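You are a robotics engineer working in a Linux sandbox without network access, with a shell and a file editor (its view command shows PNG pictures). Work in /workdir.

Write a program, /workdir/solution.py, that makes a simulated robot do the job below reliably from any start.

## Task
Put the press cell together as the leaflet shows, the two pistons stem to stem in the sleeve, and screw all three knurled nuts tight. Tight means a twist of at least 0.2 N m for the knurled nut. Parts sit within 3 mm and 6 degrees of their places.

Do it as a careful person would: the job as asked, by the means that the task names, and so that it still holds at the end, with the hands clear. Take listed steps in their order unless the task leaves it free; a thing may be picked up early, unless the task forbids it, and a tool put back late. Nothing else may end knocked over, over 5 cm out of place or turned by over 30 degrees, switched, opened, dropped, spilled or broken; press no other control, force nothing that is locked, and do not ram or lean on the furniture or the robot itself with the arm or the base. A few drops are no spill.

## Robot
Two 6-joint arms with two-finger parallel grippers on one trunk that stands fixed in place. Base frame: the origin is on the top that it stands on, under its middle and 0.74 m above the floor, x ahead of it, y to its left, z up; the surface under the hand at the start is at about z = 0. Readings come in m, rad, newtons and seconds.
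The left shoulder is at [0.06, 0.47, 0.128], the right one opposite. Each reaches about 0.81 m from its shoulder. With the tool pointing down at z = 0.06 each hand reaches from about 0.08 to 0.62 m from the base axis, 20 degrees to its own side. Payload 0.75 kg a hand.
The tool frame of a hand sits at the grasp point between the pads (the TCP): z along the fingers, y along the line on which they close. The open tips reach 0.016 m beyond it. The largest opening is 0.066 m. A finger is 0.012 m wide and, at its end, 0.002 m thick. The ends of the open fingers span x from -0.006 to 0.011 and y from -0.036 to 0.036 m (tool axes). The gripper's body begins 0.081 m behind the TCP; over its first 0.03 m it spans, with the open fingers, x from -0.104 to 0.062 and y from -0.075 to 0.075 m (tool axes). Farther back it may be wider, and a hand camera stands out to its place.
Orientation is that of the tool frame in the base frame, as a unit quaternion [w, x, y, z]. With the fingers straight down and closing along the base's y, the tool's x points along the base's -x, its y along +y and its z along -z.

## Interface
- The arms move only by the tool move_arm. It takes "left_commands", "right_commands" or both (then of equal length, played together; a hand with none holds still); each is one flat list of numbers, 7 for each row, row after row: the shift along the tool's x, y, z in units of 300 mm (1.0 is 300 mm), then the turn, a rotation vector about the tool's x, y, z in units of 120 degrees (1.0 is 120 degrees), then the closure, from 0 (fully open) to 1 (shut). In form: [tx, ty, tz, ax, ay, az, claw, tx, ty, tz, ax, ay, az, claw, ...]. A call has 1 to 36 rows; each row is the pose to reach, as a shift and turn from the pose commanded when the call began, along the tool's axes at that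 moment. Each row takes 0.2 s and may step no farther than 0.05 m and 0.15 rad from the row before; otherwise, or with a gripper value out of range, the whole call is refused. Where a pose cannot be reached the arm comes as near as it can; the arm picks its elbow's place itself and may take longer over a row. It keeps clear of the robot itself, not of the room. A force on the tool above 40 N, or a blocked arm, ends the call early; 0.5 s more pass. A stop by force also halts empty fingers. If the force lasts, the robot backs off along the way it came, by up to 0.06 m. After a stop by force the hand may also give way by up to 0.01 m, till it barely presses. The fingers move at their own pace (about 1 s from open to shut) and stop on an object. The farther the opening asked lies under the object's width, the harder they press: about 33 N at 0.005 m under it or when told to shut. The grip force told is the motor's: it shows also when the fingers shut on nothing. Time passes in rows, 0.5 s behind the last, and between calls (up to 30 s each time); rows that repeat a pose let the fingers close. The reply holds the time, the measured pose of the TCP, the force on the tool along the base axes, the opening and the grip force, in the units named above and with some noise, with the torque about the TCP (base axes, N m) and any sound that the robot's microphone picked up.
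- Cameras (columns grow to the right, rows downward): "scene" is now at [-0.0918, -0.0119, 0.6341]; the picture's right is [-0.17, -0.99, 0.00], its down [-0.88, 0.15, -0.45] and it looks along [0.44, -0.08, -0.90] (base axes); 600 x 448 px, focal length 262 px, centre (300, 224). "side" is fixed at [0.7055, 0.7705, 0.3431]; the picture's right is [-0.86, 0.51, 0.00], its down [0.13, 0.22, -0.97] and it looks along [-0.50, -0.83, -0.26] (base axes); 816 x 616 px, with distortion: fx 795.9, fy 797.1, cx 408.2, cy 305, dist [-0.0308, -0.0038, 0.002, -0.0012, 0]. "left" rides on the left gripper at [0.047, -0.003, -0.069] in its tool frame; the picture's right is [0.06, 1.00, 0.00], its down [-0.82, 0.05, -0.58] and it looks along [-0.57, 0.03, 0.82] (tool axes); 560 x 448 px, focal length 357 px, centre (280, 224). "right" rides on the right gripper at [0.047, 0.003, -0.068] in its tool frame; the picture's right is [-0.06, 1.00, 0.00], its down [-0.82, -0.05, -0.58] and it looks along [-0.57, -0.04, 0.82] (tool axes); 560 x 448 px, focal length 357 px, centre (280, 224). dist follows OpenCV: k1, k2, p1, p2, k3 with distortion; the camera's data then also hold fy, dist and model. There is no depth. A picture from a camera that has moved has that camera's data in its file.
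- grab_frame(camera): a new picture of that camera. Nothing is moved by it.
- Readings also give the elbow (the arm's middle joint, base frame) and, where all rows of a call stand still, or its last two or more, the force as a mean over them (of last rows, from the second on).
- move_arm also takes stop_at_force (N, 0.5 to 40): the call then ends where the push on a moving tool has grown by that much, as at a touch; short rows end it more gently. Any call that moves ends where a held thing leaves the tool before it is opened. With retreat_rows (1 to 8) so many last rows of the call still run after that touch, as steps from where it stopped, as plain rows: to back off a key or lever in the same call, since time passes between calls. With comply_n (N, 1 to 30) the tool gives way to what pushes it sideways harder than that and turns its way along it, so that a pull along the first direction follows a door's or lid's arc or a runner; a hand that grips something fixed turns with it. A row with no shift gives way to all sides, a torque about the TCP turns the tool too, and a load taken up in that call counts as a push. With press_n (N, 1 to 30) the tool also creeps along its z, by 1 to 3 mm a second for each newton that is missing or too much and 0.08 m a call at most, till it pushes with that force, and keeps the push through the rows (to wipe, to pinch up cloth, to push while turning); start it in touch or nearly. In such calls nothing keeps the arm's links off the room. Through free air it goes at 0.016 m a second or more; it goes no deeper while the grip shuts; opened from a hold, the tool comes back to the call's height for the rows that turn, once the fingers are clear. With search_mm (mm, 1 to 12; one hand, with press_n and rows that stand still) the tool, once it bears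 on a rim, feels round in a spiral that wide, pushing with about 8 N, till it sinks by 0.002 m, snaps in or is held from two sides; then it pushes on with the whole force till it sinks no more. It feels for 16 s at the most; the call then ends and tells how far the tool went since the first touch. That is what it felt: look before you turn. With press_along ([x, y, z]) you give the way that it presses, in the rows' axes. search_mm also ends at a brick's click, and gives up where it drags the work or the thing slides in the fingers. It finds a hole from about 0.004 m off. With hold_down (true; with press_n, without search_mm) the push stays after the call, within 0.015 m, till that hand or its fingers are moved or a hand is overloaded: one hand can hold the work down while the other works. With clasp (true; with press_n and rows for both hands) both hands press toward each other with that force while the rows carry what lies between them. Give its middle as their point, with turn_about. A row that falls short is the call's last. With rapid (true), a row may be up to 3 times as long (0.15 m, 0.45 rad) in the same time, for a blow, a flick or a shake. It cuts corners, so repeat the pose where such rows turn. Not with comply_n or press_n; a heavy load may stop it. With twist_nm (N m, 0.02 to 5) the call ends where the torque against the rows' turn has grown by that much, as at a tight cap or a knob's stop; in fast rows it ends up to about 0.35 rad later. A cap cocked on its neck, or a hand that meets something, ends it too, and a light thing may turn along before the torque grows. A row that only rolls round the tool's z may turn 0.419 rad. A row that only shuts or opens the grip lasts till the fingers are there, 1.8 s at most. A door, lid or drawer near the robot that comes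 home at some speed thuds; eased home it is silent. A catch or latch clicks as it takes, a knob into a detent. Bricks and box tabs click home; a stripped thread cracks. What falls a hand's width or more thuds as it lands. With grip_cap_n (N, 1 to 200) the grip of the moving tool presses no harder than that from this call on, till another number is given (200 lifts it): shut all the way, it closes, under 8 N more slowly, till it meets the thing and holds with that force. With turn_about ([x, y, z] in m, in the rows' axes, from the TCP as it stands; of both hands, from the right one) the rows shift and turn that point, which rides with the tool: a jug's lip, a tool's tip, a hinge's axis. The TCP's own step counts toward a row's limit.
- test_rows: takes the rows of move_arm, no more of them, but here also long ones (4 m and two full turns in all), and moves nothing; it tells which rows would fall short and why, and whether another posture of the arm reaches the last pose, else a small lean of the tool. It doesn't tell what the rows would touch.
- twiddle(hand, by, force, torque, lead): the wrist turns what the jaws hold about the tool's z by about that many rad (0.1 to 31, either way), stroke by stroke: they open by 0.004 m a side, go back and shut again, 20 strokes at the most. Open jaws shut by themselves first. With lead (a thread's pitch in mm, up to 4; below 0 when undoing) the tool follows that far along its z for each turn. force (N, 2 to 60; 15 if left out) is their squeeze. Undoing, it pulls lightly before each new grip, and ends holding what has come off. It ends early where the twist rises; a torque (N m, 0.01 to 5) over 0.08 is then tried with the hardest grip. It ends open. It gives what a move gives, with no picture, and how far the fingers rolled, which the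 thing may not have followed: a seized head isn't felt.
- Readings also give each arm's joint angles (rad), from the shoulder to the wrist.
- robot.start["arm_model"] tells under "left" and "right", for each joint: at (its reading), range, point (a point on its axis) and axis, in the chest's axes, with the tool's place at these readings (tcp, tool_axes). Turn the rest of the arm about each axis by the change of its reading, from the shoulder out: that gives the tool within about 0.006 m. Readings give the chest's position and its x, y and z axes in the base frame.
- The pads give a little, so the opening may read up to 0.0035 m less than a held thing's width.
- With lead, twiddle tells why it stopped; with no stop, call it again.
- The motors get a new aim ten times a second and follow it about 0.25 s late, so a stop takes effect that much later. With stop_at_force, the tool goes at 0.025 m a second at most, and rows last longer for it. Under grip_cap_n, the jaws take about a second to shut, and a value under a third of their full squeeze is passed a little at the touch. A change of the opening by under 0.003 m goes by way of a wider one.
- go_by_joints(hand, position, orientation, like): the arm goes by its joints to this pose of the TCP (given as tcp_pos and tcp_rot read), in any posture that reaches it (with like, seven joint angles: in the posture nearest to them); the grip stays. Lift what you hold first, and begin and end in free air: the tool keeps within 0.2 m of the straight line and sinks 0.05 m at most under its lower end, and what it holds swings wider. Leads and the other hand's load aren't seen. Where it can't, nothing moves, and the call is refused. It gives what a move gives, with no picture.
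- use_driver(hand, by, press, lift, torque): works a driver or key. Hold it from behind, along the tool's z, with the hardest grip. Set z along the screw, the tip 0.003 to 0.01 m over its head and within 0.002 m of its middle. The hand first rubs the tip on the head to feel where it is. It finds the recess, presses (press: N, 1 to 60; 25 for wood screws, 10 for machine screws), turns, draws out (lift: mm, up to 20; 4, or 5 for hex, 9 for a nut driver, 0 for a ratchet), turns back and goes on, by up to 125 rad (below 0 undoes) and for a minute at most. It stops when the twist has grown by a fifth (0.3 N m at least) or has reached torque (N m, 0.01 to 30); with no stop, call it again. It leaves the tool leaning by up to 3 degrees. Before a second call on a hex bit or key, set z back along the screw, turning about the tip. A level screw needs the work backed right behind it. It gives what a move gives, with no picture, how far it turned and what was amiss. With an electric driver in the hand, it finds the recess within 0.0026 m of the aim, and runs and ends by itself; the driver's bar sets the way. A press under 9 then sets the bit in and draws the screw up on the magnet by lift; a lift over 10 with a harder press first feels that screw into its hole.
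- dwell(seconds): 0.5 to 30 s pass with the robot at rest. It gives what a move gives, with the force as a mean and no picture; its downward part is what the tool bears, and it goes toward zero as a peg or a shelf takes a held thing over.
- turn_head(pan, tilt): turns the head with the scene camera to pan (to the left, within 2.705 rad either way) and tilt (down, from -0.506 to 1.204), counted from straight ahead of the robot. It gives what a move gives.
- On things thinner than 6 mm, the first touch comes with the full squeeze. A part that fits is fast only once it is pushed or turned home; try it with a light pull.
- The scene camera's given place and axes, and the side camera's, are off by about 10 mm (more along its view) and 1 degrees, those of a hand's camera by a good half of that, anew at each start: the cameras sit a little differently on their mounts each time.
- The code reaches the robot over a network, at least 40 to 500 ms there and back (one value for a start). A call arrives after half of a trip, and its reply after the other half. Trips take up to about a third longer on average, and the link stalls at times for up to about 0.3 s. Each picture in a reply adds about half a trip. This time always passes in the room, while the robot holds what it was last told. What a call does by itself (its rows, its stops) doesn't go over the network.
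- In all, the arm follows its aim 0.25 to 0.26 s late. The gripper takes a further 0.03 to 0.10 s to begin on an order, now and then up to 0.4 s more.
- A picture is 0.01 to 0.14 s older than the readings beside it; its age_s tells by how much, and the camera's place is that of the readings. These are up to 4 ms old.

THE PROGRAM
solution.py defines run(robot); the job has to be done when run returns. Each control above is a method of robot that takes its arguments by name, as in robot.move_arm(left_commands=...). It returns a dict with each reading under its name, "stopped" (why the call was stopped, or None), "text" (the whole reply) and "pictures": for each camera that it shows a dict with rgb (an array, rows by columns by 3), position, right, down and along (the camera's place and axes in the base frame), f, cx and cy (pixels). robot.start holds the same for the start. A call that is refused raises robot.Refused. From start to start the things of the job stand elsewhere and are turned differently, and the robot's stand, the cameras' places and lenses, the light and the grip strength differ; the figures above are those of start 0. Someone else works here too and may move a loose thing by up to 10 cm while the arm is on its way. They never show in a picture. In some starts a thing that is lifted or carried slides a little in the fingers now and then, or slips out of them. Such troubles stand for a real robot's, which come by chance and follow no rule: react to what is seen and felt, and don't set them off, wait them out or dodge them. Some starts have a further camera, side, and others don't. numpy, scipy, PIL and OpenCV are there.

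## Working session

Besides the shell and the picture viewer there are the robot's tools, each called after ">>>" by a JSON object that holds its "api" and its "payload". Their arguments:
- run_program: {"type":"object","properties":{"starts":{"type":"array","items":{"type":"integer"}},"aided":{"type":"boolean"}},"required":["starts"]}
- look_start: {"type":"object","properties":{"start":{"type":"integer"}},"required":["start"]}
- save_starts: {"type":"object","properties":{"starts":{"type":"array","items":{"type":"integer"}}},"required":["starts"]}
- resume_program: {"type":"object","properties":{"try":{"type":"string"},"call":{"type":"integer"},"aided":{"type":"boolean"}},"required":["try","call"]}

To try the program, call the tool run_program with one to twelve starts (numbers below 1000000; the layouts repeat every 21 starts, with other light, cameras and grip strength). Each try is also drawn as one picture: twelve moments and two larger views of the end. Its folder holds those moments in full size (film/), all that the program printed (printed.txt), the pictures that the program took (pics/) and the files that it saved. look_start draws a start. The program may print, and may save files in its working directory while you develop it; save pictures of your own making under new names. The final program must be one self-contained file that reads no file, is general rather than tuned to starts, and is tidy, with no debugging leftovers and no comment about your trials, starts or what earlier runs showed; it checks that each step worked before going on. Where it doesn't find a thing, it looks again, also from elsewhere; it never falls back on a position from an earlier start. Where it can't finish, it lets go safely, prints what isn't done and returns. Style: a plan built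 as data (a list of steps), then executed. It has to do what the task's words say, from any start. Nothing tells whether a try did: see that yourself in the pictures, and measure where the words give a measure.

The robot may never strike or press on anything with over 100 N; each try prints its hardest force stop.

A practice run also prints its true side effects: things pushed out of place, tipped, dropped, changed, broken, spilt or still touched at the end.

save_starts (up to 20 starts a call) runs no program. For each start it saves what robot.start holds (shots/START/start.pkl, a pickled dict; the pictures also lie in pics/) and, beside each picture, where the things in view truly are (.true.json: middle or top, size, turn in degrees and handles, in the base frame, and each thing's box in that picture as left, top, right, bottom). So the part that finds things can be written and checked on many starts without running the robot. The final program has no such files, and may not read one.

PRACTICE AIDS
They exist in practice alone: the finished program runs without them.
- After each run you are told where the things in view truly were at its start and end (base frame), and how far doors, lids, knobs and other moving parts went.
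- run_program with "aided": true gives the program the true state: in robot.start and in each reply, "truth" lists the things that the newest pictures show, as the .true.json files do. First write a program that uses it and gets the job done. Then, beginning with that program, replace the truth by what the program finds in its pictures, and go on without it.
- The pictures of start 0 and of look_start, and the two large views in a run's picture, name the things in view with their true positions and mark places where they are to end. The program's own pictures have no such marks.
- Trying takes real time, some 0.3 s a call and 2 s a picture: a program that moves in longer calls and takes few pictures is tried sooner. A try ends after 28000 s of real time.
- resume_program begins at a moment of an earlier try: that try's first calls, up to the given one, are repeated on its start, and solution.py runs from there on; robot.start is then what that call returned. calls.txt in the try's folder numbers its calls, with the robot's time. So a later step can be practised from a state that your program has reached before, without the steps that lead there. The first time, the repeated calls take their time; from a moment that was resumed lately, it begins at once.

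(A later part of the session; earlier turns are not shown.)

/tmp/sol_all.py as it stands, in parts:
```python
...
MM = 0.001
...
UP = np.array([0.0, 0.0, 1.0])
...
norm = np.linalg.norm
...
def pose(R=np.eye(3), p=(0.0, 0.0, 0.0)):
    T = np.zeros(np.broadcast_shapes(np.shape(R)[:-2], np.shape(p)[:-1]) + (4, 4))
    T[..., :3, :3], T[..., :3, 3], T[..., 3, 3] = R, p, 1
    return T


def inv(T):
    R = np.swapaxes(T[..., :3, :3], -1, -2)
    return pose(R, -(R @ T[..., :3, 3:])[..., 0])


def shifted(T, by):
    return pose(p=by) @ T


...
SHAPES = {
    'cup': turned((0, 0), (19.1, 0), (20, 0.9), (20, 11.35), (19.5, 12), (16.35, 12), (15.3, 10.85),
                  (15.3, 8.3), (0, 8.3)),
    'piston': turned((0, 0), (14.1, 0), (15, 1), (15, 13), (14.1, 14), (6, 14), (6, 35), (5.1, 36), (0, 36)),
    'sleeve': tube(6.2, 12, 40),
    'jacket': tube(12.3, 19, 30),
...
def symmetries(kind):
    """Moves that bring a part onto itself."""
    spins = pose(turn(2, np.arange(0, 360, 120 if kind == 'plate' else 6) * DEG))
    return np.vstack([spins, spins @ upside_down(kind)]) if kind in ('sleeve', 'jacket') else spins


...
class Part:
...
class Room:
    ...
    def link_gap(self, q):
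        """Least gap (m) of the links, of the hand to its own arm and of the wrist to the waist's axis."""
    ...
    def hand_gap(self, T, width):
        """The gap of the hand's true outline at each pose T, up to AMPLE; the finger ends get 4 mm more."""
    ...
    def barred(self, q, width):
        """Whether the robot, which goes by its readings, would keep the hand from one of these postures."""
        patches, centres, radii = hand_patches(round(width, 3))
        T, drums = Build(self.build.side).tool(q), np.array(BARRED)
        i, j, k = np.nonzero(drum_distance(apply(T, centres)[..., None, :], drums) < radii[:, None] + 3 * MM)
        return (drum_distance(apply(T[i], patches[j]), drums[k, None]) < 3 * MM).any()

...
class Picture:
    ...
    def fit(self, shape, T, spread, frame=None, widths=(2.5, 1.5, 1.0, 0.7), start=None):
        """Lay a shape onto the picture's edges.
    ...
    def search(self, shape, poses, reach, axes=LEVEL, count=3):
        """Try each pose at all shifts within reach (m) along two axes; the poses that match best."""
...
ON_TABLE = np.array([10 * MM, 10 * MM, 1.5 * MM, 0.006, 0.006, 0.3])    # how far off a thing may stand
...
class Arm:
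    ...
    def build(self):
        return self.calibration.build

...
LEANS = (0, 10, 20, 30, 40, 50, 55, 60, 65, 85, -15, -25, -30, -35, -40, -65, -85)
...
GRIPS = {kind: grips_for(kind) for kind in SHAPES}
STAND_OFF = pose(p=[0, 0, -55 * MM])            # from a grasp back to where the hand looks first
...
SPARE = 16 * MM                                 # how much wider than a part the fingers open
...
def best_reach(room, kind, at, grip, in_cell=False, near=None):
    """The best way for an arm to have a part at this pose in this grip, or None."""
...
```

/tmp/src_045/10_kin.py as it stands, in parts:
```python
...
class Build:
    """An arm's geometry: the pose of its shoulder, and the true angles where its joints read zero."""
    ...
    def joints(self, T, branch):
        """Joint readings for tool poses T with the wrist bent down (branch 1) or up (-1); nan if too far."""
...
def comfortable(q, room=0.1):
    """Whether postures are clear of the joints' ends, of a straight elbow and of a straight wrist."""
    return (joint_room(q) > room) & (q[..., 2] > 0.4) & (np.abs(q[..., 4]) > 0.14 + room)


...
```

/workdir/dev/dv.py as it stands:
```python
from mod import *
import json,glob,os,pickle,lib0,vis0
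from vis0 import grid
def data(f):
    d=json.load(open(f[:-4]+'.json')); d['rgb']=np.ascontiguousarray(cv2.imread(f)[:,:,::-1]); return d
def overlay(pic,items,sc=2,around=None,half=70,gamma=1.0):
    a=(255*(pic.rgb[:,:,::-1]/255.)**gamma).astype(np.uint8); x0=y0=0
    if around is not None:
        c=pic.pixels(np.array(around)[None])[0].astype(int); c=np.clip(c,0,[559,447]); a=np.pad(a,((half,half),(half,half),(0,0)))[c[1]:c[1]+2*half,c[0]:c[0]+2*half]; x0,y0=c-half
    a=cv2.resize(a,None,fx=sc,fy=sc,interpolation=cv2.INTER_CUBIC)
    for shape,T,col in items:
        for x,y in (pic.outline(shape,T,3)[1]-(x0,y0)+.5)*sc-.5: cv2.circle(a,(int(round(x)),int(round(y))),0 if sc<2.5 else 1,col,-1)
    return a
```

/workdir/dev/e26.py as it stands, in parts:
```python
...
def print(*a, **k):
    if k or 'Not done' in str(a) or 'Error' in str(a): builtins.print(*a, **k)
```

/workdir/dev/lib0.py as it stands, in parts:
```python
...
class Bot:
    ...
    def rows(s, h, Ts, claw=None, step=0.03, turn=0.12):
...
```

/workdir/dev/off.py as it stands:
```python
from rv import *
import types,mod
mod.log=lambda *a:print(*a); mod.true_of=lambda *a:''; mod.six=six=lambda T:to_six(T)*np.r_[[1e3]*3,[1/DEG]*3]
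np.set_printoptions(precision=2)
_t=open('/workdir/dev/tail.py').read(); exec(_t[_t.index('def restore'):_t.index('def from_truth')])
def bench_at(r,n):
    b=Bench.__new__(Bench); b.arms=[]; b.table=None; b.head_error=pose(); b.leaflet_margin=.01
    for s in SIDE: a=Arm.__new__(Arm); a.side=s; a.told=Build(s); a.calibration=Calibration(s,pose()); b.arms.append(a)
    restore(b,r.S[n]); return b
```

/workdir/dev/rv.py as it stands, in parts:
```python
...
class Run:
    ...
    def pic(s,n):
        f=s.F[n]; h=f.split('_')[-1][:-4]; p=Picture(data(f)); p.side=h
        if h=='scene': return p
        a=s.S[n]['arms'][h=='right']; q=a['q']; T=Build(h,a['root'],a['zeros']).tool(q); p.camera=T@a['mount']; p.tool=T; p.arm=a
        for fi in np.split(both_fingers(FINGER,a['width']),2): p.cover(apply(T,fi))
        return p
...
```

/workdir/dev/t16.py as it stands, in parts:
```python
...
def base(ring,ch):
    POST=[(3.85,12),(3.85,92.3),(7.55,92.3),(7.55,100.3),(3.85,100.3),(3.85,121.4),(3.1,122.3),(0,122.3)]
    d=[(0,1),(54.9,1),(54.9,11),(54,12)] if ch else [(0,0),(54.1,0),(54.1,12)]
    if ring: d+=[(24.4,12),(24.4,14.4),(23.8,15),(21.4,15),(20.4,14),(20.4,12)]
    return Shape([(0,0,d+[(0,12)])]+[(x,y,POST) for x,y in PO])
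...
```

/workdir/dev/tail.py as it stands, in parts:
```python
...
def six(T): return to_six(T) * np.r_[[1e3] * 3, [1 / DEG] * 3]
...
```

```bash
cd /workdir && cat dev/idall.py dev/rv.py; cat > /tmp/rr.py <<'E'
import re,glob
n=0
for f in sorted(glob.glob('/workdir/runs/0[34]*/dev.txt')):
    for l in open(f):
        if '] found' not in l: continue
        e=re.findall(r'([a-z]{3})(-?[01]):(0\.\d+)/(\d+)',l)
        if not e: continue
        n+=1
        e=[(k,t,float(s),float(w)) for k,t,s,w in e]
        b=max(e,key=lambda x:x[3]*(x[2]-.3))
        if b[:2]!=e[0][:2] : print(f.split('/')[-2],re.sub(r' +',' ',l.strip())[:200])
print(n)
E
python3 /tmp/rr.py
```

```text
from off import *
import re,sys,time
bad=0;N=0;tt=0
for d in sorted(glob.glob('/workdir/runs/027_*')+glob.glob('/workdir/runs/03[01]_*'))[int(sys.argv[1])::2]:
    name=os.path.basename(d); r=Run(name)
    for line in open(d+'/dev.txt'):
        m=re.match(r'\[(\d+) \d+s\] found (\w+) \[(.*?)\] tilt (\d+) \w+-?\d:(\S+)/.*\), (\d+), ',line)
        if not m or float(m[5])>.72: continue
        n=int(m[1]); spot=np.array(m[3].split(),float)*MM; spot[2]=.008; spot[:2]+=DICE.normal(0,.003,2); p=r.pic(n)
        t=time.time(); part=identify(p,spot,True); tt+=time.time()-t; N+=1
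        if part: mod.log=lambda*a:0; part.pose=right_way_up(p,part.kind,part.pose)
        tilt=part and np.arccos(part.pose[2,2])/DEG
        if not part or part.kind!=m[2] or abs(tilt-int(m[6]))>10 and not (m[2] in('sleeve','jacket') and abs(180-tilt-int(m[6]))<10): bad+=1; print(name,n,m[2],m[6],'->',part and part.kind,tilt,identify.note)
print(N,bad,tt/N)
from dv import *
KIND={'insulating cup':'cup','cell piston':'piston','pellet sleeve':'sleeve','steel jacket':'jacket','three-armed top plate':'plate','knurled nut':'nut'}
class Run:
    def __init__(s,name):
        s.dir=glob.glob(f'/workdir/runs/{name}*' if '_' not in name else f'/workdir/runs/{name}')[0]; s.S=pickle.load(open(s.dir+'/states.pkl','rb')); s.L={l['n']:l for l in map(json.loads,open(s.dir+'/log.jsonl'))}
        s.F={int(os.path.basename(f).split('_')[0]):f for f in glob.glob(s.dir+'/pics/*.png') if not os.path.basename(f).startswith('000')}
        ns=[l['n'] for l in map(json.loads,open(s.dir+'/log.jsonl')) if l['call']=='grab_frame']; s.F=dict(zip(ns[::-1],[s.F[k] for k in sorted(s.F)[::-1]]))
    def pic(s,n):
        f=s.F[n]; h=f.split('_')[-1][:-4]; p=Picture(data(f)); p.side=h
        if h=='scene': return p
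        a=s.S[n]['arms'][h=='right']; q=a['q']; T=Build(h,a['root'],a['zeros']).tool(q); p.camera=T@a['mount']; p.tool=T; p.arm=a
        for fi in np.split(both_fingers(FINGER,a['width']),2): p.cover(apply(T,fi))
        return p
    def parts(s,n): return [(SHAPES[d['kind']],d['pose']) for d in s.S[n]['parts']]
if __name__=='__main__':
    import sys
    r=Run(sys.argv[1]); ims=[]; sc=float(os.environ.get('SC',1))
    for n in map(int,sys.argv[2:]):
        p=r.pic(n); it=[(sh,T,(0,0,255)) for sh,T in r.parts(n) if point(inv(p.camera),T[:3,3])[2]>.03]+([(BASE,r.S[n]['base'],(0,255,0))] if r.S[n]['base'] is not None else [])
        a=overlay(p,[] if os.environ.get('RAW') else it,sc=sc,gamma=.8); cv2.putText(a,str(n),(4,16),0,.6,(0,255,255)); ims.append(a)
    cv2.imwrite('/workdir/v/a.png',grid(ims,int(os.environ.get('COLS',min(len(ims),max(1,int(3/sc)))))))
031_start55 [98 209s] found cup [-32.5 201.9 6. ] tilt 0 cup1:0.57/61 cup-1:0.69/48 (array([-33., 202., 6.]), 0, 62.0)
043_start89 [55 158s] found cup [ 195.2 -184.9 6. ] tilt 0 cup1:0.55/64 cup-1:0.67/48 (array([ 202., -184., 6.]), 0, 34.0)
046_start107 [92 214s] found cup [489.1 121.8 6.1] tilt 0 cup1:0.64/83 cup-1:0.78/59 pis-0:0.54/28 (array([494., 119., 6.]), 0, 139.0)
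046_start122 [48 116s] found sleeve [156. 290.6 19.9] tilt 0 sle1:0.56/29 nut1:0.81/22 nut1:0.61/13 nut1:0.59/13 nut1:0.59/13 (array([ -23., -252., 20.]), 0, 79.0)
046_start97 [61 140s] found cup [ 20.4 137.8 6.5] tilt 0 cup1:0.51/41 jac1:0.51/36 cup-1:0.60/31 cup-1:0.50/20 (array([ 20., 138., 6.]), 0, 63.0)
789
```

```bash
cd /workdir && cat > /tmp/rr2.py <<'E'
import re,glob,numpy as np
n=0;rows=[]
for f in sorted(glob.glob('/workdir/runs/0[34]*/dev.txt')):
    for l in open(f):
        if '] found' not in l: continue
        e=re.findall(r'([a-z]{3})(-?[01]):(0\.\d+)/(\d+)',l)
        if not e: continue
        m=re.search(r'found (\w+) \[(.*?)\] tilt (\d+).*\((?:array\()?\[(.*?)\]',l)
        if not m: continue
        p=np.array(m[2].split(),float); t=np.array(m[4].replace(',',' ').split(),float)
        ok=np.linalg.norm((p-t)[:2])<25
        rows.append((ok,float(e[0][2]),float(e[0][3]),m[1],m[3],f.split('/')[-2],l.split()[0]))
print(len(rows))
for r in sorted(rows):
    if not r[0] or r[1]<0.66: print(r)
E
python3 /tmp/rr2.py
```

```text
789
(np.False_, 0.5, 21.0, 'cup', '90', '033_start63', '[68')
(np.False_, 0.5, 27.0, 'cup', '90', '046_start122', '[269')
(np.False_, 0.51, 20.0, 'cup', '90', '046_start122', '[318')
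(np.False_, 0.51, 24.0, 'cup', '90', '046_start122', '[196')
(np.False_, 0.51, 27.0, 'cup', '90', '046_start122', '[227')
(np.False_, 0.51, 29.0, 'cup', '90', '046_start99', '[263')
(np.False_, 0.51, 32.0, 'cup', '90', '046_start122', '[286')
(np.False_, 0.52, 26.0, 'cup', '90', '046_start122', '[335')
(np.False_, 0.54, 20.0, 'cup', '90', '035_start68', '[245')
(np.False_, 0.54, 36.0, 'cup', '90', '046_start122', '[257')
(np.False_, 0.55, 24.0, 'cup', '90', '035_start81', '[360')
(np.False_, 0.56, 29.0, 'sleeve', '0', '046_start122', '[48')
(np.False_, 0.61, 25.0, 'cup', '90', '035_start68', '[268')
(np.False_, 0.63, 40.0, 'piston', '112', '035_start79', '[259')
(np.False_, 0.63, 48.0, 'cup', '90', '046_start122', '[242')
(np.False_, 0.64, 50.0, 'cup', '90', '046_start122', '[303')
(np.False_, 0.65, 55.0, 'cup', '90', '046_start122', '[718')
(np.True_, 0.51, 41.0, 'cup', '0', '046_start97', '[61')
(np.True_, 0.53, 24.0, 'piston', '112', '035_start78', '[127')
(np.True_, 0.54, 32.0, 'piston', '112', '043_start87', '[252')
(np.True_, 0.54, 54.0, 'cup', '0', '046_start103', '[61')
(np.True_, 0.55, 14.0, 'nut', '0', '031_start55', '[302')
(np.True_, 0.55, 39.0, 'piston', '0', '046_start121', '[59')
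(np.True_, 0.55, 64.0, 'cup', '0', '043_start89', '[55')
(np.True_, 0.56, 31.0, 'piston', '0', '031_start53', '[60')
(np.True_, 0.56, 32.0, 'piston', '0', '030_start16', '[69')
(np.True_, 0.56, 39.0, 'piston', '0', '043_start84', '[68')
(np.True_, 0.56, 39.0, 'piston', '0', '043_start92', '[58')
(np.True_, 0.57, 61.0, 'cup', '0', '030_start17', '[61')
(np.True_, 0.57, 61.0, 'cup', '0', '031_start55', '[98')
(np.True_, 0.57, 68.0, 'cup', '0', '035_start70', '[57')
(np.True_, 0.58, 55.0, 'cup', '0', '033_start63', '[60')
(np.True_, 0.58, 68.0, 'cup', '0', '031_start56', '[61')
(np.True_, 0.59, 34.0, 'piston', '112', '046_start103', '[223')
(np.True_, 0.59, 47.0, 'cup', '0', '030_start17', '[83')
(np.True_, 0.6, 30.0, 'cup', '180', '030_start9', '[55')
(np.True_, 0.6, 37.0, 'piston', '112', '033_start64', '[207')
(np.True_, 0.6, 71.0, 'cup', '0', '046_start121', '[61')
(np.True_, 0.6, 73.0, 'cup', '0', '042_start82', '[63')
(np.True_, 0.61, 24.0, 'cup', '90', '035_start79', '[94')
(np.True_, 0.61, 30.0, 'piston', '0', '030_start18', '[66')
(np.True_, 0.61, 33.0, 'cup', '180', '043_start87', '[69')
(np.True_, 0.61, 36.0, 'piston', '0', '042_start82', '[246')
(np.True_, 0.61, 39.0, 'piston', '112', '043_start87', '[224')
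(np.True_, 0.61, 55.0, 'jacket', '0', '030_start17', '[57')
(np.True_, 0.61, 61.0, 'cup', '0', '031_start51', '[59')
(np.True_, 0.62, 26.0, 'piston', '0', '043_start92', '[117')
(np.True_, 0.62, 30.0, 'cup', '180', '030_start16', '[59')
(np.True_, 0.62, 35.0, 'piston', '0', '030_start17', '[59')
(np.True_, 0.62, 38.0, 'piston', '0', '043_start90', '[202')
(np.True_, 0.62, 41.0, 'piston', '0', '030_start19', '[58')
(np.True_, 0.62, 49.0, 'piston', '0', '042_start82', '[75')
(np.True_, 0.62, 50.0, 'piston', '0', '035_start69', '[59')
(np.True_, 0.62, 65.0, 'cup', '0', '043_start88', '[60')
(np.True_, 0.62, 67.0, 'cup', '0', '030_start3', '[61')
(np.True_, 0.63, 42.0, 'piston', '112', '043_start87', '[238')
(np.True_, 0.63, 52.0, 'piston', '0', '030_start6', '[55')
(np.True_, 0.63, 73.0, 'cup', '0', '046_start105', '[90')
(np.True_, 0.64, 14.0, 'nut', '90', '035_start79', '[572')
(np.True_, 0.64, 37.0, 'cup', '180', '043_start86', '[73')
(np.True_, 0.64, 41.0, 'piston', '0', '046_start106', '[101')
(np.True_, 0.64, 42.0, 'piston', '0', '035_start65', '[61')
(np.True_, 0.64, 47.0, 'cup', '180', '033_start64', '[54')
(np.True_, 0.64, 49.0, 'piston', '0', '030_start16', '[54')
(np.True_, 0.64, 64.0, 'cup', '0', '033_start63', '[113')
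(np.True_, 0.64, 70.0, 'cup', '0', '043_start87', '[64')
(np.True_, 0.64, 83.0, 'cup', '0', '046_start107', '[92')
(np.True_, 0.64, 88.0, 'cup', '0', '030_start20', '[60')
(np.True_, 0.65, 16.0, 'nut', '0', '030_start16', '[67')
(np.True_, 0.65, 24.0, 'nut', '180', '035_start80', '[682')
(np.True_, 0.65, 39.0, 'piston', '0', '030_start19', '[223')
(np.True_, 0.65, 42.0, 'piston', '112', '043_start87', '[287')
(np.True_, 0.65, 43.0, 'piston', '0', '035_start69', '[57')
(np.True_, 0.65, 43.0, 'piston', '112', '043_start87', '[273')
(np.True_, 0.65, 52.0, 'piston', '0', '035_start81', '[53')
(np.True_, 0.65, 65.0, 'cup', '0', '043_start93', '[51')
(np.True_, 0.65, 66.0, 'cup', '0', '046_start106', '[58')
(np.True_, 0.65, 70.0, 'cup', '0', '033_start64', '[62')
(np.True_, 0.65, 79.0, 'cup', '0', '035_start66', '[62')
(np.True_, 0.65, 87.0, 'cup', '0', '046_start107', '[65')
(np.True_, 0.65, 155.0, 'plate', '0', '046_start104', '[73')
```

```bash
cd /workdir/dev && cat > firm.py <<'E'
from off import *
import re
for f in sorted(glob.glob('/workdir/runs/0[34]*/dev.txt')):
    r=None
    for l in open(f):
        if '] found' not in l: continue
        e=re.findall(r'([a-z]{3})(-?[01]):(0\.\d+)/(\d+)',l)
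        m=re.search(r'\[(\d+) .*found (\w+) \[(.*?)\] tilt (\d+).*\((?:array\()?\[(.*?)\]',l)
        if not m or not e: continue
        p=np.array(m[3].split(),float); t=np.array(m[5].replace(',',' ').split(),float)
        ok=np.linalg.norm((p-t)[:2])<25
        if int(m[4])%180==0 and float(e[0][2])>.62 and ok: continue
        try:
            r=r or Run(f.split('/')[-2]); n=int(m[1]); pic=r.pic(n)
            S=r.S[min(k for k in r.S if k>n)]
            d=min((d for d in S['parts'] if d['kind']==m[2]),key=lambda d:norm(Part(m[2],d['pose']).middle*1e3-p))
        except Exception as x: print('skip',x); continue
        T=d['pose']; fit=pic.fit(SHAPES[m[2]],T,ON_TABLE,pose(p=T[:3,3]),widths=(1,.7)); ev=np.linalg.eigvalsh(fit.weight[:2,:2])
        print(int(ok),'%.3f'%(ev[0]/ev[1]),'%.2f'%fit.score,fit.points,m[2],m[4],f.split('/')[-2],n)
E
timeout 500 python3 firm.py | sort | head -100
```

```text
0 0.062 0.62 151 cup 90 046_start122 242
0 0.063 0.63 126 cup 90 046_start122 303
0 0.079 0.46 109 cup 90 046_start99 263
0 0.080 0.61 134 cup 90 046_start122 718
0 0.097 0.41 76 cup 90 046_start122 318
0 0.099 0.53 140 cup 90 046_start122 257
0 0.107 0.35 74 cup 90 046_start122 269
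0 0.118 0.45 130 cup 90 033_start63 68
0 0.142 0.53 135 cup 90 046_start122 227
0 0.169 0.49 122 cup 90 046_start122 196
0 0.198 0.40 86 cup 90 046_start122 286
0 0.198 0.48 100 cup 90 046_start122 335
0 0.345 0.57 113 sleeve 0 046_start122 48
0 0.547 0.63 82 cup 90 035_start68 268
0 0.737 0.64 123 piston 112 035_start79 259
0 0.916 0.57 84 cup 90 035_start68 245
0 nan 0.00 0 cup 90 035_start81 360
1 0.022 0.22 17 piston 112 043_start87 273
1 0.205 0.36 112 piston 112 043_start87 238
1 0.234 0.39 82 piston 112 043_start87 259
1 0.265 0.43 90 piston 112 043_start87 231
1 0.328 0.37 62 piston 112 043_start87 245
1 0.330 0.59 146 piston 0 043_start84 68
1 0.331 0.39 33 piston 112 043_start87 252
1 0.332 0.58 144 piston 0 043_start92 58
1 0.335 0.73 60 nut 90 035_start80 544
1 0.339 0.59 131 piston 0 031_start53 60
1 0.343 0.68 120 piston 0 042_start82 246
1 0.350 0.67 116 piston 0 030_start19 58
1 0.364 0.59 117 piston 0 030_start16 69
1 0.373 0.72 162 jacket 90 042_start82 199
1 0.388 0.58 153 piston 0 046_start121 59
1 0.389 0.62 91 piston 0 043_start92 117
1 0.403 0.65 52 nut 90 035_start79 572
1 0.407 0.62 158 piston 0 042_start82 75
1 0.411 0.72 48 nut 90 035_start80 379
1 0.416 0.82 118 piston 90 035_start68 236
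1 0.430 0.62 127 piston 0 030_start17 59
1 0.434 0.62 118 piston 0 043_start90 202
1 0.436 0.61 154 piston 0 035_start69 59
1 0.439 0.26 43 piston 112 043_start87 294
1 0.440 0.74 91 sleeve 90 042_start83 149
1 0.448 0.66 98 cup 180 043_start87 69
1 0.505 0.50 56 nut 0 031_start55 302
1 0.527 0.73 119 piston 112 035_start80 284
1 0.530 0.71 98 cup 180 030_start9 55
1 0.552 0.72 127 piston 112 035_start75 169
1 0.581 0.60 157 cup 0 031_start51 59
1 0.591 0.68 70 nut 90 046_start107 609
1 0.605 0.83 118 piston 112 033_start63 270
1 0.610 0.75 101 piston 112 035_start68 118
1 0.622 0.68 85 sleeve 90 035_start80 165
1 0.631 0.69 66 nut 90 035_start69 496
1 0.633 0.54 101 piston 112 035_start78 127
1 0.633 0.71 147 piston 112 045_start87 225
1 0.638 0.87 122 piston 90 043_start85 246
1 0.640 0.64 181 jacket 0 030_start17 57
1 0.660 0.80 111 sleeve 90 043_start95 187
1 0.667 0.86 121 piston 112 043_start95 263
1 0.671 0.60 182 cup 0 046_start121 61
1 0.677 0.76 100 piston 112 035_start75 264
1 0.685 0.69 100 cup 180 030_start16 59
1 0.692 0.79 120 piston 112 042_start82 197
1 0.713 0.60 79 cup 90 035_start79 94
1 0.716 0.80 124 piston 112 042_start82 130
1 0.730 0.76 78 piston 112 043_start94 127
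1 0.733 0.54 183 cup 0 031_start55 98
1 0.754 0.58 210 cup 0 043_start89 55
1 0.769 0.57 161 cup 0 030_start17 61
1 0.786 0.57 153 cup 0 030_start17 83
1 0.788 0.70 129 piston 112 035_start69 114
1 0.790 0.78 99 piston 112 046_start104 237
1 0.791 0.73 68 nut 90 033_start64 508
1 0.799 0.67 162 cup 0 043_start88 60
1 0.805 0.56 187 cup 0 035_start70 57
1 0.808 0.86 106 sleeve 90 043_start95 151
1 0.813 0.58 156 cup 0 033_start63 60
1 0.818 0.79 100 piston 112 035_start79 142
1 0.828 0.63 180 cup 0 042_start82 63
1 0.831 0.83 153 piston 90 046_start102 287
1 0.833 0.81 100 sleeve 90 035_start68 165
1 0.846 0.60 117 piston 112 046_start103 223
1 0.856 0.62 167 cup 0 031_start56 61
1 0.859 0.62 152 cup 0 030_start3 61
1 0.864 0.61 176 cup 0 046_start103 61
1 0.895 0.73 49 nut 90 031_start55 436
1 0.915 0.55 152 cup 0 046_start97 61
1 0.927 0.66 92 piston 0 030_start18 66
1 0.950 0.58 130 piston 112 033_start64 207
1 nan 0.00 0 piston 112 043_start87 224
1 nan 0.00 0 piston 112 043_start87 266
1 nan 0.00 0 piston 112 043_start87 280
1 nan 0.00 0 piston 112 043_start87 287/workdir/dev/firm.py:19: RuntimeWarning: invalid value encountered in scalar divide
  print(int(ok),'%.3f'%(ev[0]/ev[1]),'%.2f'%fit.score,fit.points,m[2],m[4],f.split('/')[-2],n)
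```

```bash
cd /workdir/dev && cat > p122.py <<'E'
from off import *
r=Run('046_start122'); b=bench_at(r,max(k for k in r.S if k<=688))
for a in b.arms: print(a.side,six(a.build.root@inv(Build(a.side).root)),(a.build.root[:3,3]-Build(a.side).root[:3,3])*1e3)
for p in b.parts: print(p.kind,p.seated,p.middle*1e3,p.pose[:3,2])
print('base',b.base[:3,3]*1e3)
part=[p for p in b.parts if p.kind=='cup' and not p.seated][0]
for dx in (0,6,12):
  at=shifted(part.pose,[dx*MM,0,0])
  for arm in b.arms:
    room=b.room(arm,without=part,alone=True)
    print(dx,arm.side,[(k//len(LEANS),LEANS[k%len(LEANS)],round(float(x.cost),1)) for k,g in enumerate(GRIPS['cup']) for x in [best_reach(room,'cup',at,g)] if x])
arm=b.arms[1]; room=b.room(arm,without=part,alone=True)
for k,g in enumerate(GRIPS['cup']):
    T=part.pose@symmetries('cup')@inv(g.hold); T=T[(T[:,2,2]<-.35)&(abs(T[:,2,1])<.09)]
    out=[]
    for t in T:
        path=np.array([t,t@pose(p=STAND_OFF[:3,3]/2),t@STAND_OFF,shifted(t,45*MM*UP)])
        g1=room.hand_gap(path,g.width+SPARE)*1e3
        for br in (1,-1):
            q=room.build.joints(path,br)
            if comfortable(q,.06).all(): out.append((round(float(min(g1.min(),room.link_gap(q).min()*1e3)),1),round(float(g1.min()),1),round(float(room.link_gap(q).min()*1e3),1),bool(room.barred(q,g.width+SPARE))))
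    if out: print(k//len(LEANS),LEANS[k%len(LEANS)],sorted(out)[-2:])
E
timeout 300 python3 p122.py; cat ../src/10_kin.py | sed -n 1,125p
```

```text
left [ 4.55  0.67  0.62 -0.11  0.18  0.67] [-0.53  1.6  -0.49]
right [-5.02 -1.04 -0.52 -0.11  0.01 -0.67] [-10.48  -1.46   0.37]
piston True [  87.   -141.12   76.  ] [ 0. -0. -1.]
plate False [323.55 154.48   5.73] [ 0. -0.  1.]
nut False [372.28 -68.58   9.11] [-0. -0.  1.]
nut False [185.58 -76.88   8.92] [-0.  0.  1.]
jacket True [  87.01 -141.12   51.  ] [-0.  0.  1.]
piston True [  87.01 -141.13   40.  ] [-0.  0.  1.]
nut False [155.85 280.2    9.13] [-0.05 -0.01  1.  ]
sleeve True [  87.01 -141.12   56.  ] [-0.  0.  1.]
cup False [ 150.16 -410.41    6.14] [0.   0.01 1.  ]
cup True [  87.02 -141.13   20.  ] [-0.  0.  1.]
base [  87.03 -141.14    0.  ]
0 left []
0 right []
6 left []
6 right [(0, -15, 6.4), (0, -25, 4.5), (0, -30, 3.9), (0, -35, 3.9), (0, -40, 4.1)]
12 left []
12 right [(0, -15, 2.9), (0, -25, 3.1), (0, -30, 3.0), (0, -35, 2.9), (0, -40, 2.8)]
0 0 [(0.3, 0.3, 25.0, True), (0.5, 0.5, 22.7, True)]
0 10 [(-9.0, -9.0, 15.0, True), (-8.8, -8.8, 10.3, True)]
0 20 [(-0.7, -0.7, 21.7, True), (-0.2, -0.2, 18.9, True)]
0 30 [(0.8, 0.8, 31.4, True), (0.8, 0.8, 31.4, True)]
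0 40 [(0.9, 0.9, 31.0, True), (0.9, 0.9, 31.0, True)]
0 50 [(0.9, 0.9, 25.5, True), (0.9, 0.9, 25.5, True)]
0 55 [(0.9, 0.9, 22.0, True), (0.9, 0.9, 22.0, True)]
0 60 [(0.9, 0.9, 20.1, True), (0.9, 0.9, 20.1, True)]
0 65 [(-1.9, -1.9, 18.4, True), (-1.9, -1.9, 18.4, True)]
0 -15 [(2.9, 2.9, 40.4, True), (3.0, 3.0, 40.4, True)]
0 -25 [(2.9, 2.9, 40.4, True), (2.9, 2.9, 40.4, True)]
0 -30 [(3.2, 3.2, 40.4, True), (3.3, 3.3, 40.4, True)]
0 -35 [(3.4, 3.4, 40.4, True), (3.6, 3.6, 40.4, True)]
0 -40 [(3.8, 3.8, 40.4, True), (4.0, 4.0, 40.4, True)]
0 -65 [(-39.4, -39.4, 13.5, True), (-39.3, -39.3, 3.4, True)]

# ---------------------------------------------------------------- the robot's build

SIDE = {'left': 1.0, 'right': -1.0}
UPPER_ARM, ELBOW_BEND, FOREARM, HAND = 0.30585, 0.19595, 0.3, 0.1997
LOW = np.array([-3.054, -1.815, 0.035, -3.054, -1.832, -3.054])
HIGH = np.array([3.054, 1.221, 3.106, 3.054, 2.199, 3.054])
WRIST_TO_TOOL = turn(1, np.pi / 2)
OPEN = 0.066
TIP = np.array([3.0, 0.0, 16.5]) * MM       # middle of the finger ends, tool frame


class Build:
    """An arm's geometry: the pose of its shoulder, and the true angles where its joints read zero."""

    def __init__(self, side, root=None, zeros=np.zeros(6)):
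        self.side, self.sign, self.zeros = side, -SIDE[side], zeros
        self.root = pose(p=[0.06, 0.47 * SIDE[side], 0.128]) if root is None else root

    def chain(self, q):
        """Points on the six joint axes, the axes and the tool pose, for joint readings q (..., 6)."""
        q, s = np.moveaxis(q + self.zeros, -1, 0), self.sign
        waist = self.root[:3, :3] @ turn(2, s * q[0])
        fore = waist @ turn(1, q[1] + q[2] - np.pi / 2)
        rolled = fore @ turn(0, s * q[3])
        R = rolled @ turn(1, q[4]) @ turn(0, s * q[5]) @ WRIST_TO_TOOL
        elbow = self.root[:3, 3] + (waist @ turn(1, q[1] + ELBOW_BEND))[..., 2] * UPPER_ARM
        wrist = elbow + fore[..., 0] * FOREARM
        shoulder = np.broadcast_to(self.root[:3, 3], elbow.shape)
        points = np.stack([shoulder, shoulder, elbow, wrist, wrist, wrist], -2)
        axes = np.stack([s * waist[..., 2], waist[..., 1], waist[..., 1],
                         s * fore[..., 0], rolled[..., 1], s * R[..., 2]], -2)
        return points, axes, pose(R, wrist + R[..., 2] * HAND)

    def tool(self, q):
        return self.chain(q)[2]

    def joints(self, T, branch):
        """Joint readings for tool poses T with the wrist bent down (branch 1) or up (-1); nan if too far."""
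        T, s = inv(self.root) @ T, self.sign
        w = T[..., :3, 3] - T[..., :3, 2] * HAND
        out, far = np.hypot(w[..., 0], w[..., 1]), norm(w, axis=-1)
        with np.errstate(invalid='ignore'):
            at_root = np.arccos((UPPER_ARM**2 + far**2 - FOREARM**2) / (2 * UPPER_ARM * far))
            at_elbow = np.arccos((UPPER_ARM**2 + FOREARM**2 - far**2) / (2 * UPPER_ARM * FOREARM))
        waist = np.arctan2(w[..., 1], w[..., 0])
        lift = np.arctan2(out, w[..., 2]) - at_root - ELBOW_BEND
        bend = np.pi - at_elbow + ELBOW_BEND
        M = turn(1, np.pi / 2 - lift - bend) @ turn(2, -waist) @ T[..., :3, :3] @ WRIST_TO_TOOL.T
        return np.stack([s * waist, lift, bend,
                         s * np.arctan2(branch * M[..., 1, 0], -branch * M[..., 2, 0]),
                         branch * np.arccos(np.clip(M[..., 0, 0], -1, 1)),
                         s * np.arctan2(branch * M[..., 0, 1], branch * M[..., 0, 2])], -1) - self.zeros

    def joints_near(self, T, q):
        """The joint readings for T that lie nearest to q."""
        steps = wrap(np.array([self.joints(T, branch) for branch in (1, -1)]) - q)
        step = steps[np.argmin(norm(steps, axis=1))]
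        bend = q[4] + step[4] + self.zeros[4]
        if abs(bend) < 0.03:                # straight wrist: only the sum of the two rolls counts
            step[3:] = 0, step[4] + bend * (np.cos(step[3]) - 1), wrap(step[3] + step[5])
        return q + step

    def weight_torques(self, q):
        """The torques (N m) that the arm's own weight puts on its joints."""
        points, axes, T = self.chain(q)
        root, elbow, wrist = points[..., 0, :], points[..., 2, :], points[..., 3, :]
        masses = [(0.8, root + 0.7 * (elbow - root), 2), (0.85, elbow + 0.62 * (wrist - elbow), 3),
                  (0.25, point(T, [0, 0, -0.13]), 5), (0.6, point(T, [-0.025, 0, -0.09]), 6)]
        return sum((np.cross(at[..., None, :] - points, -9.81 * kg * UP) * axes).sum(-1)
                   * (np.arange(6) < joints) for kg, at, joints in masses)


def joint_room(q):
    return np.nan_to_num(np.minimum(q - LOW, HIGH - q).min(-1), nan=-1.0)


def comfortable(q, room=0.1):
    """Whether postures are clear of the joints' ends, of a straight elbow and of a straight wrist."""
    return (joint_room(q) > room) & (q[..., 2] > 0.4) & (np.abs(q[..., 4]) > 0.14 + room)


def skin(sections, gap=6.0):
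    """Points on a body given by rectangular sections (x0, x1, y0, y1, mm behind the finger ends)."""
    def span(a, b, length):
        return np.linspace(a, b, int(np.ceil(length / gap)) + 1)

    sections, points = np.array(sections, float), []
    for a, b in zip(sections, sections[1:]):
        for x0, x1, y0, y1, back in span(a, b, np.abs(b - a).max()):
            points += [(x, y, -back) for x in span(x0, x1, x1 - x0) for y in span(y0, y1, y1 - y0)
                       if x in (x0, x1) or y in (y0, y1) or back == sections[0, 4]]
    return np.unique(points, axis=0) * MM + TIP * UP


FINGER = skin([(-2, 8, 0, 2, 0), (-20, 20, 5, 24.5, 50), (-27, 27, 7, 26, 66), (-20, 20, 8, 26.5, 90)], 5.0)
PALM = np.vstack([
    skin([(-17, 19, -75, 75, 91), (-17, 19, -75, 75, 115)], 7.0),                       # rail
    skin([(-32, 32, -60, 60, 108), (-32, 32, -60, 60, 115)], 8.0),                      # back plate
    skin([(-39, -24, -15, 15, 103), (-39, -24, -15, 15, 120)]),                         # motor
    skin([(-104, -39, -24, 24, 113), (-116, -39, -24, 24, 140), (-80, -39, -24, 24, 156)], 8.0),
    skin([(17, 40, -3, 3, 99), (17, 40, -3, 3, 105)]),                                  # camera stalk
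    skin([(52, 56, -9, 9, 90), (39, 62, -9, 9, 100), (48, 52, -9, 9, 111)])])           # camera
HAND_BALLS = np.array([                                                                 # x, y, z, radius
    (0, -60, -87, 27), (0, 60, -87, 27), (0, -25, -87, 36), (0, 25, -87, 36), (50, 0, -84, 16),
    (-88, 0, -117, 36), (-45, 0, -110, 30), (-8, 0, -125, 36), (-8, 0, -160, 42)]) * MM
FINGER_BALLS = np.array([(3, 3, 8, 11), (2, 8, -10, 17), (0, 14, -32, 25), (0, 17, -55, 31)]) * MM


def both_fingers(finger, width):
    one = finger + np.eye(finger.shape[1])[1] * width / 2
    return np.vstack([one, one * (1 - 2 * np.eye(finger.shape[1])[1])])


@functools.lru_cache
def hand_patches(width):
    """The hand's outline in small patches of points, with the centre and radius of each patch."""
    points = np.vstack([PALM, both_fingers(FINGER, width)])
    cell = np.unique(points // (22 * MM), axis=0, return_inverse=True)[1].ravel()
    patches = np.array([np.resize(points[cell == k], (np.bincount(cell).max(), 3)) for k in range(cell.max() + 1)])
    centres = (patches.min(1) + patches.max(1)) / 2
    return patches, centres, norm(patches - centres[:, None], axis=2).max(1)
```

```bash
cd /workdir/dev && grep -n "FIXTURES\|SHOULDERS\|BARRED" ../src/* *.py | grep -v "^t[0-9]" | cut -c1-170; cat mod.py dv.py | head -60; cat tail.py; cat e20.py e26.py
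```

```text
../src/30_room.py:5:FIXTURES = [(0, 0, 0.052, 0, 0.066), (0, 0, 0.037, 0, 0.102), (-0.15, 0, 0.11, 0.59, 0.76)] + [
../src/30_room.py:9:BARRED = [(0, 0, 0.058, 0, 0.066)] + [                          # where the robot itself lets no hand go
../src/30_room.py:55:        self.drums = np.array(FIXTURES + drums)
../src/30_room.py:56:        self.wide_drums = np.array(FIXTURES + BARRED + drums)
../src/30_room.py:57:        self.tall_drums = np.array([drum for drum in FIXTURES[:3] + drums if drum[4] > 0.06])
../src/30_room.py:104:        T, drums = Build(self.build.side).tool(q), np.array(BARRED)
../src/45_finding.py:11:SHOULDERS = np.array([Build(side).root[:3, 3] * [1, 1, 0] for side in SIDE])
../src/45_finding.py:21:    return places, norm(places[:, :, None] - SHOULDERS, axis=-1).min(-1) < 0.72
../src/45_finding.py:55:            if drum_distance(start[:3, 3], np.array(FIXTURES)).min() > 0.03]
../src/70_bench.py:83:        drums = np.array(FIXTURES + [(*self.base[:2, 3], BASE.radius + 0.04, 0, BASE.height)]
../src/72_survey.py:17:    cover_drums(picture, [drum for drum in FIXTURES if drum[3] == 0] + drums_round(BASE, bench.base))
../src/72_survey.py:110:    here = SHOULDERS[0]
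../src/72_survey.py:174:        stood_on = [*(part.middle for part in bench.parts), bench.base[:3, 3], *SHOULDERS, *(SHOULDERS + (0.1, 0, 0))]
import os; os.environ["OMP_NUM_THREADS"]=os.environ["OPENBLAS_NUM_THREADS"]="1"
import glob
_src=''.join(open(f).read() for f in sorted(glob.glob('/workdir/src/[0-9]*.py')))
open('/tmp/sol_all.py','w').write(_src)
exec(compile(_src,'/tmp/sol_all.py','exec'))
np.set_printoptions(suppress=True,linewidth=200,precision=4)
from mod import *
import json,glob,os,pickle,lib0,vis0
from vis0 import grid
def data(f):
    d=json.load(open(f[:-4]+'.json')); d['rgb']=np.ascontiguousarray(cv2.imread(f)[:,:,::-1]); return d
def overlay(pic,items,sc=2,around=None,half=70,gamma=1.0):
    a=(255*(pic.rgb[:,:,::-1]/255.)**gamma).astype(np.uint8); x0=y0=0
    if around is not None:
        c=pic.pixels(np.array(around)[None])[0].astype(int); c=np.clip(c,0,[559,447]); a=np.pad(a,((half,half),(half,half),(0,0)))[c[1]:c[1]+2*half,c[0]:c[0]+2*half]; x0,y0=c-half
    a=cv2.resize(a,None,fx=sc,fy=sc,interpolation=cv2.INTER_CUBIC)
    for shape,T,col in items:
        for x,y in (pic.outline(shape,T,3)[1]-(x0,y0)+.5)*sc-.5: cv2.circle(a,(int(round(x)),int(round(y))),0 if sc<2.5 else 1,col,-1)
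    return a


# ======================= dev harness
import json, pickle, time, traceback, os
np.set_printoptions(suppress=True, linewidth=200, precision=1)
KIND = {'insulating cup': 'cup', 'cell piston': 'piston', 'pellet sleeve': 'sleeve', 'steel jacket': 'jacket', 'three-armed top plate': 'plate', 'knurled nut': 'nut'}
class Proxy:
    def __init__(s, robot):
        s.r = robot; s.start = robot.start; s.Refused = robot.Refused; s.n = 0; s.f = open('log.jsonl', 'w'); s.truth = robot.start.get('truth'); s.last = robot.start; s.bench = None; s.states = {}
    def __getattr__(s, name):
        def call(**kw):
            if s.bench is not None: s.states[s.n] = dump(s.bench)
            r = getattr(s.r, name)(**kw); s.n += 1
            if 'left_tcp_pos' in r: s.last = r
            if r.get('truth'): s.truth = r['truth']
            d = {k: v for k, v in r.items() if k not in ('pictures', 'arm_model') and (k != 'text' or name == 'twiddle' or len(kw) > 1 or r.get('stopped'))}
            d.update(n=s.n, call=name, kw={k: (len(v) // 7 if k.endswith('commands') else v) for k, v in kw.items()}, by=[f.name for f in traceback.extract_stack()[-7:-1]])
            s.f.write(json.dumps(d) + '\n'); s.f.flush()
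            if r.get('stopped'): log(name, 'STOPPED', r['stopped'])
            return r
        return call
def dump(b):
    return dict(base=b.base, leaflet=b.leaflet, parts=[{k: v for k, v in vars(p).items() if k != 'shape'} for p in b.parts], extra={k: v for k, v in vars(b).items() if isinstance(v, (np.ndarray, float, int))},
                arms=[dict(told=a.calibration.told_mount, mount=a.calibration.mount, root=a.build.root, zeros=a.build.zeros, aim=a.aim, q=a.q, width=a.width, opening=a.opening, fh=a.free_height, hold=a.hold, grip=a.grip and tuple(a.grip), part=b.parts.index(a.part) if a.part else None) for a in b.arms])
def restore(b, s):
    vars(b).update(s['extra']); b.base, b.leaflet, b.parts = rigid(s['base']), s['leaflet'], []
    for d in s['parts']: b.parts.append(Part(d['kind'], d['pose'])); vars(b.parts[-1]).update(d, pose=rigid(d['pose']))
    for a, d in zip(b.arms, s['arms']):
        c = a.calibration; c.told_mount, c.mount, c.build = d['told'], d['mount'], Build(a.side, d['root'], d['zeros'])
        a.free_height = d.get('fh', 0.0); a.grip = d.get('grip') and Grip(*d['grip'])
        a.aim, a.opening, a.hold, a.part, a.q, a.width = d['aim'], d['opening'], None if d['hold'] is None else rigid(d['hold']), None if d['part'] is None else b.parts[d['part']], d['q'], d['width']
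def from_truth(b, th):
    b.leaflet = pose(turn(2, 89 * DEG), [-.17, -.043, 0]) @ pose(p=[0, -.0965, 0])
    for t in th:
        T = pose(turn(2, t.get('yaw', 0) * DEG), [*t['centre'][:2], 0])
        if t['name'] == 'press cell base': b.base = T
        elif t['name'] == 'leaflet': b.leaflet = T @ pose(p=[0, -.0965, 0])
        elif t['name'] in KIND:
            k = KIND[t['name']]
            if k == 'plate': T = T @ pose(p=[0, -.0102, 0])
            b.parts.append(Part(k, T @ upside_down(k) if t['tilt'] > 90 else T))
def hull(b): b.table = cv2.convexHull((np.array([p.middle[:2] for p in b.parts] + [b.base[:2, 3], (0, .47), (0, -.47), (.16, .47), (.16, -.47)]) / MM).astype(np.float32))
def log(*a):
    with open('dev.txt', 'a') as f: print('[%d %.0fs]' % (PX.n, PX.last['time_s']), *a, file=f)
def true_of(kind, near):
    c = [t for t in PX.truth or [] if KIND.get(t['name'], t['name']) == kind]
    if not c: return None
    t = min(c, key=lambda t: norm(np.array(t['centre']) - near)); return np.array(t['centre']) * 1e3, t['tilt'], t.get('yaw')
def six(T): return to_six(T) * np.r_[[1e3] * 3, [1 / DEG] * 3]
def harness(robot, body, resume=None):
    global PX
    PX = Proxy(robot); b = PX.bench = Bench(PX)
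    if resume: restore(b, pickle.load(open(f'/workdir/runs/{resume[0]}/states.pkl', 'rb'))[resume[1]]); PX.n += resume[1]
    try: body(b)
    except Exception: log(traceback.format_exc()); print(traceback.format_exc()[-600:])
    PX.states[PX.n] = dump(b); pickle.dump(PX.states, open('states.pkl', 'wb'))
UPTO = 10
def body(b):
    attempt(b.clear_the_view); rest(b)
def rest(b):
    for st in PLAN[sum(p.seated for p in b.parts):UPTO]:
        log('STEP', st.name, time.strftime('%H:%M:%S'))
        if not achieve(b, st): log('GAVE UP'); print('Not done', st.name); return
    recover(b); log('END', time.strftime('%H:%M:%S'))
def run(robot): harness(robot, body)
UPTO = 10
def body(b):
    attempt(b.clear_the_view); rest(b)
def rest(b):
    for st in PLAN[sum(p.seated for p in b.parts):UPTO]:
        log('STEP', st.name, time.strftime('%H:%M:%S'))
        if not achieve(b, st): log('GAVE UP'); print('Not done', st.name); return
    recover(b); log('END', time.strftime('%H:%M:%S'))
def run(robot): harness(robot, body)
import random
_arrive = Seating.arrive; DONE = set()
def arrive(self):
    _arrive(self); k = sum(p.seated for p in PX.bench.parts); arm = self.arm
    R = random.Random(int(PX.start['left_tcp_pos'][0] * 1e4) * 100 + int(PX.start['right_tcp_pos'][1] * 1e4) * 7)
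    if k in R.sample(range(9), 2) and k not in DONE:
        DONE.add(k); h = self.entry + 4 * MM + (self.gate - self.entry - 4 * MM) * random.random()**2
        arm.glide(self.above(h)); arm.fingers(min(OPEN, arm.width + .010)); arm.rise(); arm.fingers(0.0)
        log('INJECT', arm.part.kind, 'h %.0f' % (h * 1e3))
        raise Trouble('x')
Seating.arrive = arrive
SEARCHES = 2
import builtins
def print(*a, **k):
    if k or 'Not done' in str(a) or 'Error' in str(a): builtins.print(*a, **k)
```

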